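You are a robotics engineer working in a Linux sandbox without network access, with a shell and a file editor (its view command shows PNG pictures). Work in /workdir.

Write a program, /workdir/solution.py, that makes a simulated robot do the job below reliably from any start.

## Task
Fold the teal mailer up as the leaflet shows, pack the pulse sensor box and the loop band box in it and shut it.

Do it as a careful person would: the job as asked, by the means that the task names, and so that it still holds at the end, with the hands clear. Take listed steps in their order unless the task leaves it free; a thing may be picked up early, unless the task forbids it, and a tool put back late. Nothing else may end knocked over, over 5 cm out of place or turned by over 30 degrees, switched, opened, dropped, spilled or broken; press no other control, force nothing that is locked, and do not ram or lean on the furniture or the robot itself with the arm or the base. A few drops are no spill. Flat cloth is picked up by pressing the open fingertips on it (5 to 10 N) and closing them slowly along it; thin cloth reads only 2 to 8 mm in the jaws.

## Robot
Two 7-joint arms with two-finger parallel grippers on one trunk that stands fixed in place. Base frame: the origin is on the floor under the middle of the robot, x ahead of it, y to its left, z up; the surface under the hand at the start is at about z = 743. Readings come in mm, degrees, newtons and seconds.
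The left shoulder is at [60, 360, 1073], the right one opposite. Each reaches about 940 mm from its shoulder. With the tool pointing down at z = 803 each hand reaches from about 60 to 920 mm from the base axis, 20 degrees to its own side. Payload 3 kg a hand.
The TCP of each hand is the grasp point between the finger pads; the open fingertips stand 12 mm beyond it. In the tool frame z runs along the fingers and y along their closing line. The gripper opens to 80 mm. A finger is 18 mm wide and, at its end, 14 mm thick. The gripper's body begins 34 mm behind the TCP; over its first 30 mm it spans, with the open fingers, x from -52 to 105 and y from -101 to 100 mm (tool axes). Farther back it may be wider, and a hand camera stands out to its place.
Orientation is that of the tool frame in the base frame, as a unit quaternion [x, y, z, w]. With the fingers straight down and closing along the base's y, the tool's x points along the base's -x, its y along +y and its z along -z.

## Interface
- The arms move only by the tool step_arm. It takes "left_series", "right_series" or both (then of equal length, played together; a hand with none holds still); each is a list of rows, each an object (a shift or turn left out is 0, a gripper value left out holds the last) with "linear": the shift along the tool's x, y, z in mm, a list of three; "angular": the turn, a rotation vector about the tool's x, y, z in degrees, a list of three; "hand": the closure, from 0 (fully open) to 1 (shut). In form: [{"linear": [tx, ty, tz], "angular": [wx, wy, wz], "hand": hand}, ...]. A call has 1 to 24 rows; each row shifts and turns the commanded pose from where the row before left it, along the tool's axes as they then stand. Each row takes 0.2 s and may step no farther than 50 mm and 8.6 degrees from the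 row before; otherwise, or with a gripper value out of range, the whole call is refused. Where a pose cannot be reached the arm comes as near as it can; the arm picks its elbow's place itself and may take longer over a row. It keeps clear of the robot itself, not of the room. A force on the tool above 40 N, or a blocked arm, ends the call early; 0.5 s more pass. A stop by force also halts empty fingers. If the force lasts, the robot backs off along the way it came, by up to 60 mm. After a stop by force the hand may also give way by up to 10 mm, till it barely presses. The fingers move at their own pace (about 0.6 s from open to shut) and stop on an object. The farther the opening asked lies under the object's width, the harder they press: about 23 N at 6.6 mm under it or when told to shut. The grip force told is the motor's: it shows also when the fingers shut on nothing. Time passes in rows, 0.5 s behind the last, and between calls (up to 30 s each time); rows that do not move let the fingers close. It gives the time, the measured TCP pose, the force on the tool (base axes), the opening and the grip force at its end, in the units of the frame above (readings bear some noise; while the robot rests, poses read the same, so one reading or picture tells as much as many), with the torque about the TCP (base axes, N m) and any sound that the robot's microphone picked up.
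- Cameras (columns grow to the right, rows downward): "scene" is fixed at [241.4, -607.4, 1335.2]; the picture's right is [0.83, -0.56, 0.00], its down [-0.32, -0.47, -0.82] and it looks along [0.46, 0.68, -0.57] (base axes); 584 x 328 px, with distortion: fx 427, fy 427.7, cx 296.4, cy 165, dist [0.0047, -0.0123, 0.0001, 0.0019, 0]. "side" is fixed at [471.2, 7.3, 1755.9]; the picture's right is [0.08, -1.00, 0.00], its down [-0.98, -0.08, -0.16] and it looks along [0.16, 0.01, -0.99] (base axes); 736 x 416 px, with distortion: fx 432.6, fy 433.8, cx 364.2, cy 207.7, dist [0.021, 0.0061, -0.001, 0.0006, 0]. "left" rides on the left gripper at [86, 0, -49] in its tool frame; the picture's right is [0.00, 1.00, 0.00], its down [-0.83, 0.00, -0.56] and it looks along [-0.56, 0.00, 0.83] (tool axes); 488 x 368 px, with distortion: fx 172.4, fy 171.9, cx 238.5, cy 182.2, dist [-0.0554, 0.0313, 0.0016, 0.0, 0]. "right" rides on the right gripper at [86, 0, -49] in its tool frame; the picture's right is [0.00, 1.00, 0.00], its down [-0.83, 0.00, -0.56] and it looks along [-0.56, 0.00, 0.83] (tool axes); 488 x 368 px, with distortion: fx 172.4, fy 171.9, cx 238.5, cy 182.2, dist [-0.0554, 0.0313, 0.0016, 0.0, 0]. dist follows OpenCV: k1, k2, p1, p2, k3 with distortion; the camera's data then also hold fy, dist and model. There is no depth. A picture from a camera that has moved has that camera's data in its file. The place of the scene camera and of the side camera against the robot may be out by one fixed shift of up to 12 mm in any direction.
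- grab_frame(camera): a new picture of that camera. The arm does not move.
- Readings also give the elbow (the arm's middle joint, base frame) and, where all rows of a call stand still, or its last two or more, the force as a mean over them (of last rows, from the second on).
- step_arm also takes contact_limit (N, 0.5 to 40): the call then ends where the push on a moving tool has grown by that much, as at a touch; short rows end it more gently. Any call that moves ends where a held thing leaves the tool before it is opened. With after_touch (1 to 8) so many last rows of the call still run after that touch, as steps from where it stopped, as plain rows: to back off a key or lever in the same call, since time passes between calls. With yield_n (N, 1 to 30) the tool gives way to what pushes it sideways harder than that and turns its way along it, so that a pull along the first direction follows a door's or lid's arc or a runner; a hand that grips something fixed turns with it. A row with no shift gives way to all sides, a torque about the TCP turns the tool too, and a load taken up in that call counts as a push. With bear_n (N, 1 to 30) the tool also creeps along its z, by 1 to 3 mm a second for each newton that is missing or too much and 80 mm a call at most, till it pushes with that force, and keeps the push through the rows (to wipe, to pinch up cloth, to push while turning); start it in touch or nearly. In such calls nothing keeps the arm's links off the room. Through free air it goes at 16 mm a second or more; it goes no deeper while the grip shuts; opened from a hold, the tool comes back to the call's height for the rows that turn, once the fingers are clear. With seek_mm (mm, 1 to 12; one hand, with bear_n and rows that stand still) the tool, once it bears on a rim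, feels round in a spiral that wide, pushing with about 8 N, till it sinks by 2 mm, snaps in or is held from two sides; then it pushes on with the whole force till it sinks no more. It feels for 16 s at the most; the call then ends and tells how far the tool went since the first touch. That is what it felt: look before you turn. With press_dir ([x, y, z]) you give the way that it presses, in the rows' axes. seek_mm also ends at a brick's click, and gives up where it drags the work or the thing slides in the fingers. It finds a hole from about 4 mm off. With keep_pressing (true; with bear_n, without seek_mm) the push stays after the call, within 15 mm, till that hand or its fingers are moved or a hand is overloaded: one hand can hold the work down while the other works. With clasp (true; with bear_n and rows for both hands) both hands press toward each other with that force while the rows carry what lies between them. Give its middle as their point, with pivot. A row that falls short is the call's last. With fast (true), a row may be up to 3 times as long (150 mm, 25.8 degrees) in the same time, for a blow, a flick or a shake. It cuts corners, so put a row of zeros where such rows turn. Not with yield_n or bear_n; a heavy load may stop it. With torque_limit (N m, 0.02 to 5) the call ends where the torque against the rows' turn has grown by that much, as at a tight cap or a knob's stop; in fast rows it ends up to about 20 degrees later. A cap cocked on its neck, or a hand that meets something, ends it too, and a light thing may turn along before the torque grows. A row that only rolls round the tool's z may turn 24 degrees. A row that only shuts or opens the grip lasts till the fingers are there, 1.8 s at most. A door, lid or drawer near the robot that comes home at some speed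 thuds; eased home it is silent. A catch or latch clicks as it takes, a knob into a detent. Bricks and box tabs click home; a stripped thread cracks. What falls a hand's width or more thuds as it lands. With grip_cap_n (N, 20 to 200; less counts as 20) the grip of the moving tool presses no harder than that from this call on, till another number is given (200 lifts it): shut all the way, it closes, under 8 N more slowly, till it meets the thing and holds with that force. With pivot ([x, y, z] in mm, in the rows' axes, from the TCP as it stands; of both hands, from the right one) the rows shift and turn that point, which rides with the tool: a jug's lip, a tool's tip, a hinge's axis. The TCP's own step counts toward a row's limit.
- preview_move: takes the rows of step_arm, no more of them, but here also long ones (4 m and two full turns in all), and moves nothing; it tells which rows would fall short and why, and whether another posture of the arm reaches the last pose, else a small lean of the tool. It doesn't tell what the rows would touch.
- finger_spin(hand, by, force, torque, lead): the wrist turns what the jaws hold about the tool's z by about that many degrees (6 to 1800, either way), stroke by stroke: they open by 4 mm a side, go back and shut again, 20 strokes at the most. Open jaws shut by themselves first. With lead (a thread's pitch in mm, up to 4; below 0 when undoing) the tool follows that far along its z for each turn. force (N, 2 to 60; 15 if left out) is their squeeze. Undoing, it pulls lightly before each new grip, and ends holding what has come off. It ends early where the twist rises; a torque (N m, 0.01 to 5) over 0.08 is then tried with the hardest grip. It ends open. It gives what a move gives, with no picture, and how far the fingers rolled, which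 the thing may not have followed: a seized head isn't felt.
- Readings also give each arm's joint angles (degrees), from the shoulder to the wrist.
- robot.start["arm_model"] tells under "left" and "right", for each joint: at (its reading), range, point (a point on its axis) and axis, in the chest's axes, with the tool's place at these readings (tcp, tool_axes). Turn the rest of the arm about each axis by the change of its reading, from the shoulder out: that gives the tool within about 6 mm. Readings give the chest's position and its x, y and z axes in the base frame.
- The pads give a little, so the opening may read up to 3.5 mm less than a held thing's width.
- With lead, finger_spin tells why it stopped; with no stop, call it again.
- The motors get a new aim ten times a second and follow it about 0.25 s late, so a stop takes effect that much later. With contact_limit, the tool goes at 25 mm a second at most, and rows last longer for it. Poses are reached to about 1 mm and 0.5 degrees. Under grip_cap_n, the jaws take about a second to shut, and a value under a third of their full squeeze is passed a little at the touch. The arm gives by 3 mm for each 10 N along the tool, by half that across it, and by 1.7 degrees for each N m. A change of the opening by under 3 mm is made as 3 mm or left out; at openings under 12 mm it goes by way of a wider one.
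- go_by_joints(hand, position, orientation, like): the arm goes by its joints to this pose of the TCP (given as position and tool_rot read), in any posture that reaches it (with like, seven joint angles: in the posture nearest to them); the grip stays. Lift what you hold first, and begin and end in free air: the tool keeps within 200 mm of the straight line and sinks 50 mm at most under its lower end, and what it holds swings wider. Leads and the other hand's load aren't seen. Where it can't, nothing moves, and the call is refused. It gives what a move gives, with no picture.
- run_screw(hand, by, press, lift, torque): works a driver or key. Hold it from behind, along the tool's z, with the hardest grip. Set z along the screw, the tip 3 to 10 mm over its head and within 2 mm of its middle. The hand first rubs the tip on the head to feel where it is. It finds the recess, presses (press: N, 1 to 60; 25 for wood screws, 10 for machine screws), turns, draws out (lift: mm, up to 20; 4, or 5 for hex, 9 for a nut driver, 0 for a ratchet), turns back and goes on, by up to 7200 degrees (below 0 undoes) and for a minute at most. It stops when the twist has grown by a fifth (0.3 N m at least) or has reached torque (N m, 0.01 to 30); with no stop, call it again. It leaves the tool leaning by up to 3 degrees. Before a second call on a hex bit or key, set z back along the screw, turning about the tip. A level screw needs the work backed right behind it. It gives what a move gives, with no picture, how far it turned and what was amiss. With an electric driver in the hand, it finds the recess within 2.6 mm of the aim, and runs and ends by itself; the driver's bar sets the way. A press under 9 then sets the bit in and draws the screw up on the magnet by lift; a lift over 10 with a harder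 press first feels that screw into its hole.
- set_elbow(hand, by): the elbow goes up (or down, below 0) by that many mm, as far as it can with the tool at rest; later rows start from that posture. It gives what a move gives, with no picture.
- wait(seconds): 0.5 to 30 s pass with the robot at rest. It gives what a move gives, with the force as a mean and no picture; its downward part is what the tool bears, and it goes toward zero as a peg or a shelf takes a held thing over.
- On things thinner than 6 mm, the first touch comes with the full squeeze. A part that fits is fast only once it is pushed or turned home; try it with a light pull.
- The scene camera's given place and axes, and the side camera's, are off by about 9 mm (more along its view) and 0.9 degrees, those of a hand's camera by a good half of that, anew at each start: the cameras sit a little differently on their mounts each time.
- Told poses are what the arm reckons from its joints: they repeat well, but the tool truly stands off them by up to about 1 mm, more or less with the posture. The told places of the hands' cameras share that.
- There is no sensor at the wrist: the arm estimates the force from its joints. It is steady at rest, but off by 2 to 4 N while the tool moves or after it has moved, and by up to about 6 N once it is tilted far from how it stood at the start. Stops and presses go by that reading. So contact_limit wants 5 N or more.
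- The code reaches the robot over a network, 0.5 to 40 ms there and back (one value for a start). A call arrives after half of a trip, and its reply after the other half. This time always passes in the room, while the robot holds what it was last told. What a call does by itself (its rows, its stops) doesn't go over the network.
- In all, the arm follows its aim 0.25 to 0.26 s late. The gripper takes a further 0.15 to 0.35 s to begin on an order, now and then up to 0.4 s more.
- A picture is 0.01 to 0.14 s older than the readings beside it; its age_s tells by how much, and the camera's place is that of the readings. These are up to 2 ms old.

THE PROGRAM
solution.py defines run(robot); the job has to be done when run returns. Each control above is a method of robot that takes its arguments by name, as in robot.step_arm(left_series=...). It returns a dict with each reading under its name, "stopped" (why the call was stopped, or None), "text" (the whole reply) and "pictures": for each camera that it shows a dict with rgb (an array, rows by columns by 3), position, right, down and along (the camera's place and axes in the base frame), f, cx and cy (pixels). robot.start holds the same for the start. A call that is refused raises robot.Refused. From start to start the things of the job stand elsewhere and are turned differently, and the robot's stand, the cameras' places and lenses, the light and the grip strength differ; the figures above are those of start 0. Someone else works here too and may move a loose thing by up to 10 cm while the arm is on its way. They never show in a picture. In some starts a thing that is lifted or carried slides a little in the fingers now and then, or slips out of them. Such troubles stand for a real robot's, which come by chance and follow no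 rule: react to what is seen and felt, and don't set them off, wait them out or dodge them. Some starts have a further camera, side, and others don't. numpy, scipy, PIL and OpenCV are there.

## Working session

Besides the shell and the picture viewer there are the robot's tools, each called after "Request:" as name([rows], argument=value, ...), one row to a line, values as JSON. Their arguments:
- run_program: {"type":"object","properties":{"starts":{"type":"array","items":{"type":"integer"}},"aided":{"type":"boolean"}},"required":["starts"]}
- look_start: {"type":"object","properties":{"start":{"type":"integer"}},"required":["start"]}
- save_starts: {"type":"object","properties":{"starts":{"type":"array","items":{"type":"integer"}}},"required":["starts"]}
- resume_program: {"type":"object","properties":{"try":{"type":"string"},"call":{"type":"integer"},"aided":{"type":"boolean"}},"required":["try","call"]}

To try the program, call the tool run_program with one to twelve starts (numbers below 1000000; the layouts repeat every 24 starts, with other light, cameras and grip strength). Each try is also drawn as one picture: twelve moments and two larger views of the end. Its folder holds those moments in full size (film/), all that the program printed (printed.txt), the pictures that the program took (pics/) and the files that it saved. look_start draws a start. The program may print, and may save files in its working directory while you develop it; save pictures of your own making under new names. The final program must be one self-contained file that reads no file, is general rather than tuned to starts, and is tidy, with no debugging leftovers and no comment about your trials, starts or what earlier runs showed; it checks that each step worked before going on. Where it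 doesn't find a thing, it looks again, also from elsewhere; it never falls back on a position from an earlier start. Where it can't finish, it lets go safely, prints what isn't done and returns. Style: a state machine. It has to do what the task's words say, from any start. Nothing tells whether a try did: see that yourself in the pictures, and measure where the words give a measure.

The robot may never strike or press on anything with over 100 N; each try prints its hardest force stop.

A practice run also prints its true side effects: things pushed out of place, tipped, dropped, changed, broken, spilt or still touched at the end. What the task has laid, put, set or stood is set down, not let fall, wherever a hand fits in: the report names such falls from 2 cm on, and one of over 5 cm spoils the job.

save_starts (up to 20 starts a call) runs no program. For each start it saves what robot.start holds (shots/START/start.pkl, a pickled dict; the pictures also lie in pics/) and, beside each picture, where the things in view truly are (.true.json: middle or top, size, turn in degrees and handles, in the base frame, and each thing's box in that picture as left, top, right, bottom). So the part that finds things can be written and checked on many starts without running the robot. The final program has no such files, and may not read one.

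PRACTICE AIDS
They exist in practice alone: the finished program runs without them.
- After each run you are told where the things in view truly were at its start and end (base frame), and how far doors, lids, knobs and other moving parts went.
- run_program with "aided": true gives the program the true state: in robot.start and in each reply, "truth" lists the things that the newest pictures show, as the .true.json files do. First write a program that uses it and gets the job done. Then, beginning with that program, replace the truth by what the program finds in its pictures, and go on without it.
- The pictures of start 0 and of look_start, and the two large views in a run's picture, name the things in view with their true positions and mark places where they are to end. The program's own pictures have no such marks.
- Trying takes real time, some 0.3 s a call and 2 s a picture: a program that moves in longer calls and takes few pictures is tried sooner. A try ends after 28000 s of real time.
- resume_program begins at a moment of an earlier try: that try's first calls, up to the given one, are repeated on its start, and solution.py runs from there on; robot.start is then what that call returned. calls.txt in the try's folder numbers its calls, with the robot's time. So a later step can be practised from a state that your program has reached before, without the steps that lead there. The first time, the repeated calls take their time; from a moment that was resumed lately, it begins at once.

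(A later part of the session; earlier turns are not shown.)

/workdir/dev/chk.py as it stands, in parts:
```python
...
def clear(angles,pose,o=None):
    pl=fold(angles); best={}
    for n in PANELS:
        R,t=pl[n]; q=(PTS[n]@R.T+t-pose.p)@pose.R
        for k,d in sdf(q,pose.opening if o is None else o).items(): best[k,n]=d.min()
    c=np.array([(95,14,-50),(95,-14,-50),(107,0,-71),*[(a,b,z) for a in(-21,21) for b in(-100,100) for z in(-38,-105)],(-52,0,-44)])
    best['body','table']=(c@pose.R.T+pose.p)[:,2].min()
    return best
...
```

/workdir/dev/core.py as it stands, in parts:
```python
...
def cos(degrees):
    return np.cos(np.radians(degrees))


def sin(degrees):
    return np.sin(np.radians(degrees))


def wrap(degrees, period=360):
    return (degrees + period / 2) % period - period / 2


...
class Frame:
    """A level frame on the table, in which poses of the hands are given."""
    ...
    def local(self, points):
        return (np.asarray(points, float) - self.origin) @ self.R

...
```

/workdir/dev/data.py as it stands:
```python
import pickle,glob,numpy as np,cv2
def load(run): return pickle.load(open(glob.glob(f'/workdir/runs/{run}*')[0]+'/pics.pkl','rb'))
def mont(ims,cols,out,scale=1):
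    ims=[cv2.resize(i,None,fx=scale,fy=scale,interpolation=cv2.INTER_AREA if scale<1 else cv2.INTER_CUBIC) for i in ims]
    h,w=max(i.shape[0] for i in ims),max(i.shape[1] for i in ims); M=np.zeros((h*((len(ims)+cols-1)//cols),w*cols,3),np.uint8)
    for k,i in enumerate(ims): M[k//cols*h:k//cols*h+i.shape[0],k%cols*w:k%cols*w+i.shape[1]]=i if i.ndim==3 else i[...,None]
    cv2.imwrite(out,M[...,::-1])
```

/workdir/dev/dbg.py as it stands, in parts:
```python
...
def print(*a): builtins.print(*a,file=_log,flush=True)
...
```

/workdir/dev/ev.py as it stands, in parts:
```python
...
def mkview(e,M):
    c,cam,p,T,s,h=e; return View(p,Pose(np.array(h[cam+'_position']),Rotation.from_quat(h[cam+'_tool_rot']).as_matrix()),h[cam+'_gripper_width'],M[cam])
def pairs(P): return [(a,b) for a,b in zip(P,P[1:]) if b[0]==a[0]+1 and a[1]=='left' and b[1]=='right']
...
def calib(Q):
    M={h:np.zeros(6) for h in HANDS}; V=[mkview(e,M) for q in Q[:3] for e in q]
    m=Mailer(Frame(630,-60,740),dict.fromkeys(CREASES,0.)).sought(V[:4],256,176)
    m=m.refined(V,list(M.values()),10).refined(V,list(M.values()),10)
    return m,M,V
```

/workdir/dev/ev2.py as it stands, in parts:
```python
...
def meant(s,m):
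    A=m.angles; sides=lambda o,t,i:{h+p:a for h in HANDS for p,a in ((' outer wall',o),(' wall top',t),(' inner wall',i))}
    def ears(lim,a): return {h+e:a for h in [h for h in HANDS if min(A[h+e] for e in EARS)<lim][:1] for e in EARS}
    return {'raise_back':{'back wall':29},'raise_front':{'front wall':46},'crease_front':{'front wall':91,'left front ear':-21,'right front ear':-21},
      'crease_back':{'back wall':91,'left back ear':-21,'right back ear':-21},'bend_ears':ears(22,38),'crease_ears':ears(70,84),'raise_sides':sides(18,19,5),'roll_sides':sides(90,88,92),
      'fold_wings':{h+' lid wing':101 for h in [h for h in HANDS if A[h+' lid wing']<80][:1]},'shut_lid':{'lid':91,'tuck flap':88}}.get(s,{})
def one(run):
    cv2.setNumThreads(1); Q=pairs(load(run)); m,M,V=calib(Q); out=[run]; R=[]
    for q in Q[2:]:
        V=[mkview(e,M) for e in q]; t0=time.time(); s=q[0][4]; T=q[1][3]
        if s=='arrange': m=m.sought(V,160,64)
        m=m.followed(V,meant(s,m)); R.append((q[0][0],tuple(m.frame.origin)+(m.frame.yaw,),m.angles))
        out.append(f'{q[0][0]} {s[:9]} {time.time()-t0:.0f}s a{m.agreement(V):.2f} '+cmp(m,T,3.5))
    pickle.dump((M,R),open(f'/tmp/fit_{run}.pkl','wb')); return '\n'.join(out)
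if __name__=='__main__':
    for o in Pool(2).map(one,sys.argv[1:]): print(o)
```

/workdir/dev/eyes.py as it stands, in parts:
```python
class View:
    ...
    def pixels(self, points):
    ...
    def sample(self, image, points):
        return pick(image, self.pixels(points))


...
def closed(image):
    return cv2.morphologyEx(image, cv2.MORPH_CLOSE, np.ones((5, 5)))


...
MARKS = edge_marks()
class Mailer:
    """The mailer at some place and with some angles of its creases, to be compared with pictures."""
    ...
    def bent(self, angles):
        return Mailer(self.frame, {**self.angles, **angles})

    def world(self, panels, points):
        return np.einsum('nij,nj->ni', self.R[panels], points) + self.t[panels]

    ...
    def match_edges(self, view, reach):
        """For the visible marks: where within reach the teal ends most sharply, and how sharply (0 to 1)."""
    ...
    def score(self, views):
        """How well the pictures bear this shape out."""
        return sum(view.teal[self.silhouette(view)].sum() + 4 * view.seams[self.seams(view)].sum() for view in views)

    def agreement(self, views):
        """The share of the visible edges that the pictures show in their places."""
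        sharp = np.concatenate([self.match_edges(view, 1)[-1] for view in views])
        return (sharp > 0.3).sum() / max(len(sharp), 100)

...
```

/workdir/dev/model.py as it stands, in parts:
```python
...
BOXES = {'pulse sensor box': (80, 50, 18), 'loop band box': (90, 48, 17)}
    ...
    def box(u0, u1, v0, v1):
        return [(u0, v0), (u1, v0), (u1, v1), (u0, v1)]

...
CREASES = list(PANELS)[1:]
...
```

View /tmp/a.png

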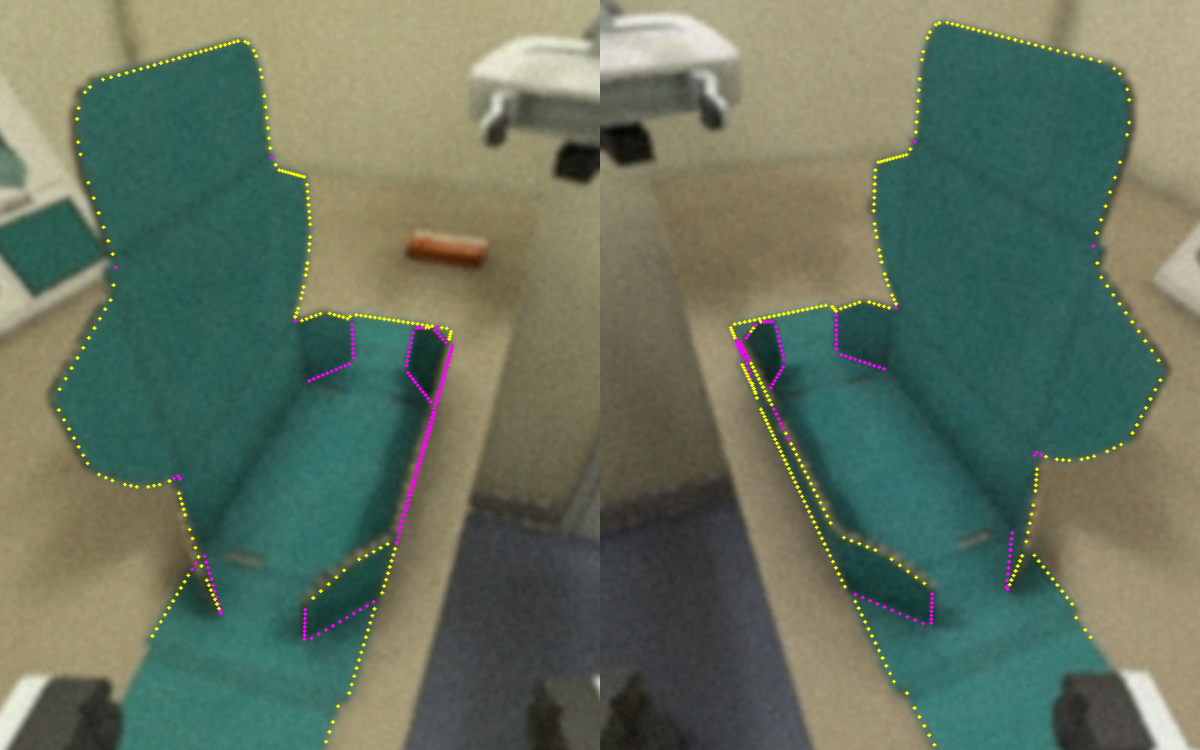

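```bash
cd /workdir && dev/rep eyes.py <<'E'
    def sought(self, views, reach, turn):
        """The same shape at the place nearby where it covers the most teal."""
        panels, points, outward, _ = (column[::3] for column in MARKS)
        body = self.frame.local(self.world(panels, points - outward * np.resize((2, 6, 12, 24), (len(panels), 1))))
        frame = self.frame
        for reach, stride, turn, notch in ((reach, 16, turn, 8), (16, 4, 8, 2)):
            shifts = np.mgrid[-reach:reach + 1:stride, -reach:reach + 1:stride, 0:1].reshape(3, -1).T
            options = []
            for twist in range(-turn, turn + 1, notch):
                points = Frame(*frame.origin, frame.yaw + twist).world(body) + shifts[:, None]
                gain = sum(view.sample(view.teal, points).mean(1) for view in views)
                gain -= 3e-4 * (np.linalg.norm(shifts, axis=1) + 2 * abs(twist))
                options.append((gain.max(), *(frame.origin + shifts[gain.argmax()]), wrap(frame.yaw + twist)))
            frame = Frame(*max(options)[1:])
        return Mailer(frame, self.angles)
#####
    def refined(self, views, reaches, creases=(), mounts=()):
        """The shape nearby whose edges fit the pictures best. The creases and mounts given are adjusted too."""
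        start = np.concatenate([self.frame.origin, [self.frame.yaw], [self.angles[name] for name in creases], *mounts])
        play = np.array([20, 20, 10 * bool(mounts), 10] + [3] * len(creases) + [5, 5, 5, .6, .6, .6] * len(mounts))
        free = np.diag(play)[play > 0]

        def shape(change):
            place, angles, *shifts = np.split(start + change @ free, [4, 4 + len(creases), 10 + len(creases)])
            for mount, shift in zip(mounts, shifts):
                mount[:] = shift
            return Mailer(Frame(*place), {**self.angles, **dict(zip(creases, angles))})

        def misfit(change):
            mailer = shape(change)
            return np.concatenate([((view.pixels(mailer.world(panels, points)) - found) * normals).sum(1)
                                   for view, (panels, points, found, normals, _) in zip(views, matches)])

        change, nudges = np.zeros(len(free)), np.eye(len(free))
        for reach in reaches:
            matches = [shape(change).match_edges(view, reach) for view in views]
            miss = misfit(change)
            slopes = np.array([misfit(change + 0.01 * nudge) - miss for nudge in nudges]) / 0.01
            weights = np.concatenate([match[-1] for match in matches]) ** 2 / (reach ** 2 + 4 * miss ** 2)
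            change -= np.linalg.solve(slopes * weights @ slopes.T + nudges, slopes * weights @ miss + change)
        return shape(change)
#####
    def followed(self, views, meant, loose):
        """The mailer as the pictures show it after a step that was meant to bring some of its loose creases to given angles."""
        def best(options):
            return max(options, key=lambda option: option.score(views))

        options = []
        for guess in [self.bent(meant), self][:1 + bool(meant)]:
            mailer = best(start.refined(views, (8, 6, 4, 3, 2), {'back wall'} & {*loose})
                          for start in (guess, guess.sought(views, 112, 40)))
            for name in meant:
                mailer = best([mailer] + [mailer.bent({name: angle}) for angle in range(-40, 135, 5)])
            options.append(mailer.refined(views, (3, 2, 1.5, 1, 1), loose))
        return best(options)
E
sed -i 's/m=m.refined(V,list(M.values()),10).refined(V,list(M.values()),10)/m=m.refined(V,(8,6,4,4,3,2,2,1.5,1,1),mounts=list(M.values()))/' dev/ev.py
python3 - <<'E'
s=open('/workdir/dev/ev2.py').read()
s=s.replace("m=m.followed(V,meant(s,m));","late=s in('roll_sides','pack','fold_wings','shut_lid'); mt=meant(s,m)\n        if s=='roll_sides': m=m.bent({n:90 for n in CREASES if 'lid' not in n and 'tuck' not in n}); mt={}\n        m=m.followed(V,mt,[n for n in CREASES if ('lid' in n or 'tuck' in n if late else 'top' not in n)]);")
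s=s.replace("out.append(f'{q","if s!='arrange' or m.agreement(V)<.7: out.append(f'{q").replace("'\\n'.join(out)","' | '.join(out)").replace("{s[:9]} {time.time()-t0:.0f}s","{s[:2]+s[-4:]}")
open('/workdir/dev/ev2.py','w').write(s)
E
export OMP_NUM_THREADS=1 OPENBLAS_NUM_THREADS=1; time python3 dev/ev2.py 064_start25 063_start0 063_start6 064_start36 064_start44 064_start28
```

```text
064_start25 | 86 raback a0.79 d -0.4 0.5 y-0.5  | 101 raront a0.77 d -0.5 0.4 y-0.2  | 117 crront a0.79 d 0.1 0.7 y0.0  | 136 crback a0.85 d -0.4 0.6 y-0.2  | 152 beears a0.67 d -0.6 -0.0 y0.2  | 168 beears a0.73 d -0.5 -0.5 y0.3  | 184 beears a0.70 d -0.6 -0.3 y0.2  | 202 crears a0.77 d -0.2 0.2 y0.1  | 220 crears a0.76 d -0.3 -0.0 y-0.2  | 232 raides a0.74 d -0.3 -0.0 y-0.3  | 245 raides a0.75 d -0.7 -0.4 y-0.3  | 277 roides a0.68 d -0.7 1.1 y-0.2 rt90/82 ri90/98 | 297 papack a0.74 d -0.7 0.9 y-0.3 rt90/82 ri90/98 | 317 papack a0.75 d -0.4 0.9 y-0.3 rt90/82 ri90/98 | 333 foings a0.75 d -0.2 -0.1 y0.3 rt90/82 ri90/98 | 349 foings a0.74 d 0.2 -0.2 y-0.0 rt90/82 ri90/98 | 367 sh_lid a0.74 d -0.0 -0.5 y-0.1 rt90/82 ri90/98
063_start0 | 64 raback a0.75 d -0.3 -1.3 y0.2  | 79 raront a0.72 d -0.6 -1.7 y-0.4  | 95 crront a0.74 d 0.0 -0.9 y-0.3 lf-18/-23 | 114 crback a0.83 d -0.4 -0.3 y0.4 rf-19/-23 | 130 beears a0.73 d -0.7 -0.8 y-0.4  | 146 beears a0.71 d -0.6 -1.1 y-0.1  | 164 crears a0.76 d 0.3 -0.7 y-0.1  | 182 crears a0.74 d 0.2 -1.0 y-0.1  | 194 raides a0.71 d 0.0 -1.8 y0.3 lt-5/-0 li5/0 | 207 raides a0.70 d 0.1 -1.6 y0.3  | 239 roides a0.58 d -0.2 -0.1 y-0.3  | 259 papack a0.64 d 0.0 -1.0 y-0.3  | 279 papack a0.70 d 0.1 -0.9 y-0.2  | 295 foings a0.67 d 0.5 -1.5 y0.2  | 311 foings a0.63 d 0.1 -2.3 y0.2 rw109/103 | 329 sh_lid a0.54 d -0.8 -1.9 y0.4 L130/91 rw109/103
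063_start6 | 79 raback a0.83 d 0.9 -0.1 y-0.3  | 94 raront a0.76 d 0.7 -0.3 y0.1  | 110 crront a0.78 d 0.4 -0.1 y0.2 lf-18/-23 rf-18/-23 | 129 crback a0.85 d 0.6 0.2 y0.1  | 145 beears a0.63 d 1.0 -0.6 y0.5 F89/84 lf30/38 | 161 beears a0.66 d 0.3 -0.2 y0.4 lf31/38 | 179 crears a0.75 d 0.4 0.6 y0.5  | 197 crears a0.75 d 0.8 -0.4 y0.1  | 209 raides a0.69 d 0.4 0.4 y0.4 ri-4/-0 | 222 raides a0.77 d 0.8 -0.4 y0.2 lf81/85 | 254 roides a0.69 d 0.5 -0.1 y0.1  | 274 papack a0.70 d 0.2 -0.2 y0.1  | 294 papack a0.71 d 0.4 -0.3 y0.1  | 310 foings a0.72 d 0.6 0.1 y0.4  | 326 foings a0.70 d 0.5 -0.3 y0.0  | 344 sh_lid a0.70 d -0.1 -0.9 y0.4 
064_start36 | 89 raback a0.75 d 1.2 1.6 y0.1  | 104 raront a0.73 d 0.2 0.9 y-0.2  | 120 crront a0.70 d 1.0 1.5 y0.5  | 139 crback a0.78 d 0.5 1.7 y-0.1  | 155 beears a0.76 d 0.6 0.9 y0.2  | 171 beears a0.68 d 0.8 0.5 y0.4 lf31/35 | 189 crears a0.69 d 0.6 1.3 y-0.3 F82/91 lf80/84 | 207 crears a0.69 d 0.9 0.7 y0.7 F82/91 lf79/84 | 219 raides a0.62 d 1.1 1.1 y-0.2 F82/91 lf80/84 | 232 raides a0.68 d 0.2 0.4 y0.5 F82/88 lf80/84 lb81/84 | 264 roides a0.65 d 1.1 1.1 y0.3  | 284 papack a0.68 d 1.0 0.9 y0.4  | 304 papack a0.74 d 1.2 0.8 y0.4  | 320 foings a0.71 d 1.2 0.6 y0.4  | 336 foings a0.68 d 0.7 0.7 y0.1 rw109/102 | 354 sh_lid a0.60 d -0.5 -0.6 y-0.2 rw109/102
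064_start44 | 122 raback a0.80 d -1.2 -0.4 y-0.5  | 137 raront a0.74 d -1.4 -0.4 y-0.5  | 153 crront a0.80 d -0.6 -0.2 y-0.3  | 172 crback a0.87 d -1.2 -0.2 y-0.5  | 188 beears a0.81 d -0.2 -0.8 y0.3  | 204 beears a0.78 d -0.8 -0.3 y-0.0  | 222 crears a0.69 d -0.7 -0.5 y0.3 F83/91 | 240 crears a0.70 d -0.5 -0.0 y0.1 F82/91 | 252 raides a0.75 d -0.9 -0.1 y-0.5  | 265 raides a0.68 d -0.3 -0.2 y-0.4  | 297 roides a0.69 d 0.3 -0.1 y0.1 rt90/84 ri90/95
064_start28 | 90 raback a0.76 d -0.3 -2.0 y0.6  | 105 raront a0.74 d -0.6 -2.1 y0.6  | 121 crront a0.76 d -0.8 -1.5 y0.2 lf-17/-21 | 140 crback a0.82 d -0.9 -1.1 y-0.0 
real	1m21.943s
user	2m25.616s
sys	0m4.306s
```

```bash
cd /workdir && cat > /tmp/t.py <<'E'
exec(open('/workdir/dev/ev.py').read())
import json
ims=[]
for run in ('063_start0','063_start6','064_start25','064_start28','064_start36','064_start44'):
    P=load(run); M,R=pickle.load(open(f'/tmp/fit_{run}.pkl','rb'))
    for n in BOXES:
        S=[]
        for e in P:
            if n not in e[3]: continue
            v=mkview(e,M); c=np.array(e[3][n]['centre']); x,y=v.pixels(c).round().astype(int); d=np.linalg.norm(c-v.position)
            if 45<x<440 and 45<y<320 and v.clear[y,x] and (e[4]=='survey' or 190<d<260): S.append((d,v,x,y))
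        for d,v,x,y in (S[0],S[-1]):
            s=np.s_[y-45:y+45,x-45:x+45]
            ims.append(np.vstack([v.rgb[s].astype('u1'),np.stack([v.redness[s]>.33,v.redness[s]>.45,v.yellowness[s]>.55],-1).astype('u1')*255]))
mont(ims,12,'/tmp/a.png',1.3)
E
python3 /tmp/t.py
```

```text
(no output)
```

View /tmp/a.png

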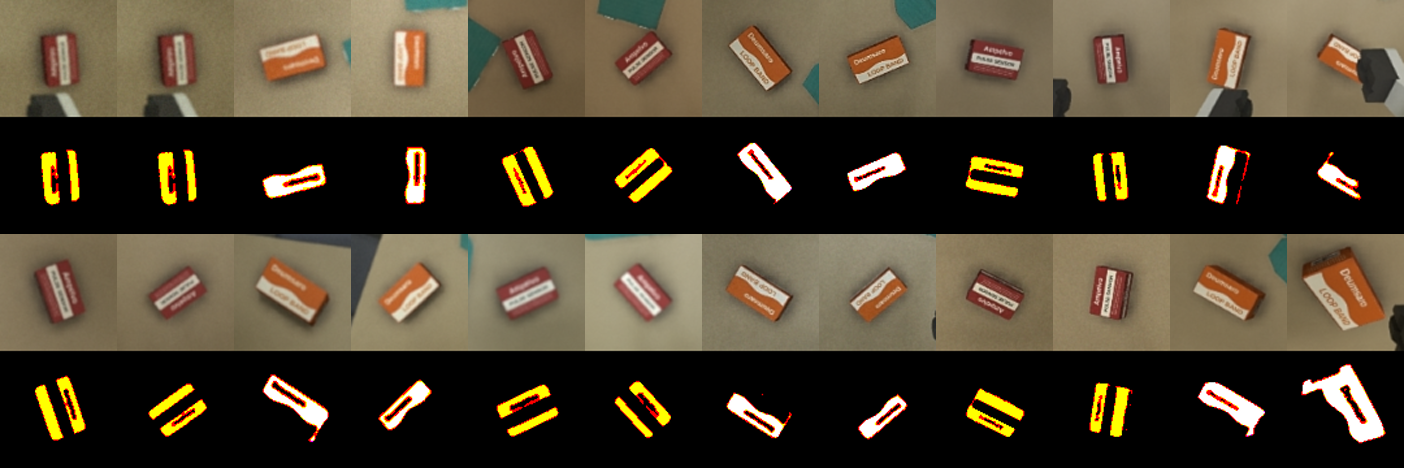

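```bash
cd /workdir && cat >> dev/eyes.py <<'E'
def box_colour(view, name):
    """The pixels that have the colour of a box: dark red for the pulse sensor, orange for the loop band."""
    redness, yellowness = (hue - np.median(hue[(view.teal < 0) & (view.yellowness > 0)])
                           for hue in (view.redness, view.yellowness))
    return ((redness > 0.3) & (view.rgb[..., 0] > 30) & ((yellowness > 0.15) == (name == 'loop band box'))) * view.clear


def box_outline(view, name):
    """The pixels round a box with its white label, or None if the picture does not show it."""
    coloured = box_colour(view, name).astype(np.uint8)
    count, labels, stats, _ = cv2.connectedComponentsWithStats(cv2.morphologyEx(coloured, cv2.MORPH_OPEN, None))
    if count < 2 or stats[1:, cv2.CC_STAT_AREA].max() < 30:
        return None
    patch = labels == 1 + stats[1:, cv2.CC_STAT_AREA].argmax()
    radius = cv2.minEnclosingCircle(cv2.findNonZero(patch.astype(np.uint8)))[1]
    away = cv2.distanceTransform((~patch).astype(np.uint8), cv2.DIST_L2, 3) / radius
    blue = cv2.GaussianBlur(view.rgb[..., 2], (0, 0), 0.7)
    white = (blue > 1.25 * np.percentile(blue[(away > 1) & (away < 1.8)], 70)) & (view.teal < 0)
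    _, labels = cv2.connectedComponents(closed((coloured | white) & (away < 1.1)))
    return cv2.convexHull(cv2.findNonZero((labels == labels[patch][0]).astype(np.uint8)))[:, 0]


def fit_box(view, name, z):
    """A box that lies at this height, flat or on its long side, or None."""
    outline = box_outline(view, name)
    if outline is None:
        return None
    directions = np.array([(cos(a), sin(a)) for a in range(0, 360, 10)]).T
    extents = (outline @ directions).max(0) + 0.5
    ray = (outline.mean(0) - view.centre) / view.focus @ view.axes[:2] + view.axes[2]
    if ray[2] > -0.2:
        return None
    x, y, _ = view.position + ray * (z + 10 - view.position[2]) / ray[2]
    length, width, height = BOXES[name]
    boxes = []
    for size, doubt in (((length, width, height), 1), ((length, height, width), 2)):
        corners = (np.indices((2, 2, 2)).reshape(3, -1).T - (0.5, 0.5, 0)) * size
        for yaw in (0, 60, 120):
            fit = least_squares(lambda p: (view.pixels(Frame(p[0], p[1], z, p[2]).world(corners)) @ directions).max(0) - extents,
                                (x, y, yaw), loss='soft_l1', max_nfev=25)
            boxes.append(Box(Frame(*fit.x[:2], z, wrap(fit.x[2], 180)), size,
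                             doubt * abs(fit.fun).mean() / np.ptp(outline, axis=0).max()))
    return min(boxes, key=lambda box: box.misfit)


E
dev/rep model.py <<'E'
Panel = namedtuple(
=====
Box = namedtuple('Box', 'frame size misfit')
Panel = namedtuple(
E
cat > dev/evb.py <<'E'
exec(open('/workdir/dev/ev.py').read())
for run in sys.argv[1:]:
    P=load(run); M,R=pickle.load(open(f'/tmp/fit_{run}.pkl','rb')); z=R[0][1][2]; paired={e[0] for q in pairs(P) for e in q}
    for n in BOXES:
        S=[]
        for e in P:
            if n not in e[3]: continue
            t=e[3][n]; d=np.linalg.norm(np.array(t['centre'])-e[2]['position'])
            if not(e[4]=='survey' or e[0] not in paired and d<220 and t['centre'][2]<z+11): continue
            b=fit_box(mkview(e,M),n,z)
            S.append(e[4][0]+(':-' if b is None else f':{np.linalg.norm(b.frame.local(t["centre"])[:2]):.0f},{wrap(b.frame.yaw-t["yaw"],180):.0f}°,{b.misfit*1000:.0f}'+'S'*(b.size[2]>30)))
        print(run,n[:4],*S)
E
python3 dev/evb.py 064_start25 063_start0 063_start6 064_start36 064_start44 064_start28
```

```text
064_start25 puls s:1,1°,18 s:68,-72°,599 s:1,0°,16 s:- p:1,-0°,11 p:1,-0°,12
064_start25 loop s:- s:1,1°,29 s:- s:17,-33°,100 c:1,-0°,15 c:2,-0°,10 c:2,-0°,10 p:2,-0°,13 p:2,-0°,12
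063_start0 puls s:3,-1°,32 s:- s:25,46°,229 s:- p:1,-0°,9 p:1,0°,8
063_start0 loop s:59,66°,498 s:0,1°,25 s:- s:1,0°,18 c:1,1°,12 c:1,1°,24 c:2,1°,12 p:2,1°,10 p:2,1°,10
063_start6 puls s:0,-1°,12 s:1,-1°,19 s:1,0°,11 s:- c:1,-0°,6 c:1,-1°,10 c:1,-0°,12 p:1,-1°,8 p:2,-0°,7
063_start6 loop s:52,-49°,321 s:1,-0°,19 s:- s:1,1°,16 c:1,1°,9 c:1,0°,7 c:1,1°,15 p:1,1°,11 p:2,1°,10
064_start36 puls s:1,0°,17 s:2,1°,15 s:1,1°,19 s:- c:3,0°,13 c:3,1°,11 c:3,-1°,13 p:2,-0°,13 p:2,-1°,10
064_start36 loop s:- s:2,0°,21 s:- s:6,-1°,32 c:1,-1°,11 c:0,-0°,9 c:1,-1°,10 p:1,-1°,11 p:2,-1°,8
064_start44 puls s:3,-1°,19 s:3,1°,14 s:2,-1°,29 s:-
064_start44 loop s:- s:3,-1°,16 s:- s:1,0°,13 c:1,0°,12 c:1,0°,8 c:1,0°,12 c:0,-0°,11 c:1,0°,13
064_start28 puls s:1,0°,20 s:60,-13°,1521 s:2,-0°,13 s:- c:2,-0°,12 c:2,0°,11 c:2,-1°,13
064_start28 loop s:- s:0,2°,24 s:- s:2,1°,33 c:1,1°,13 c:1,1°,10 c:1,0°,14
```

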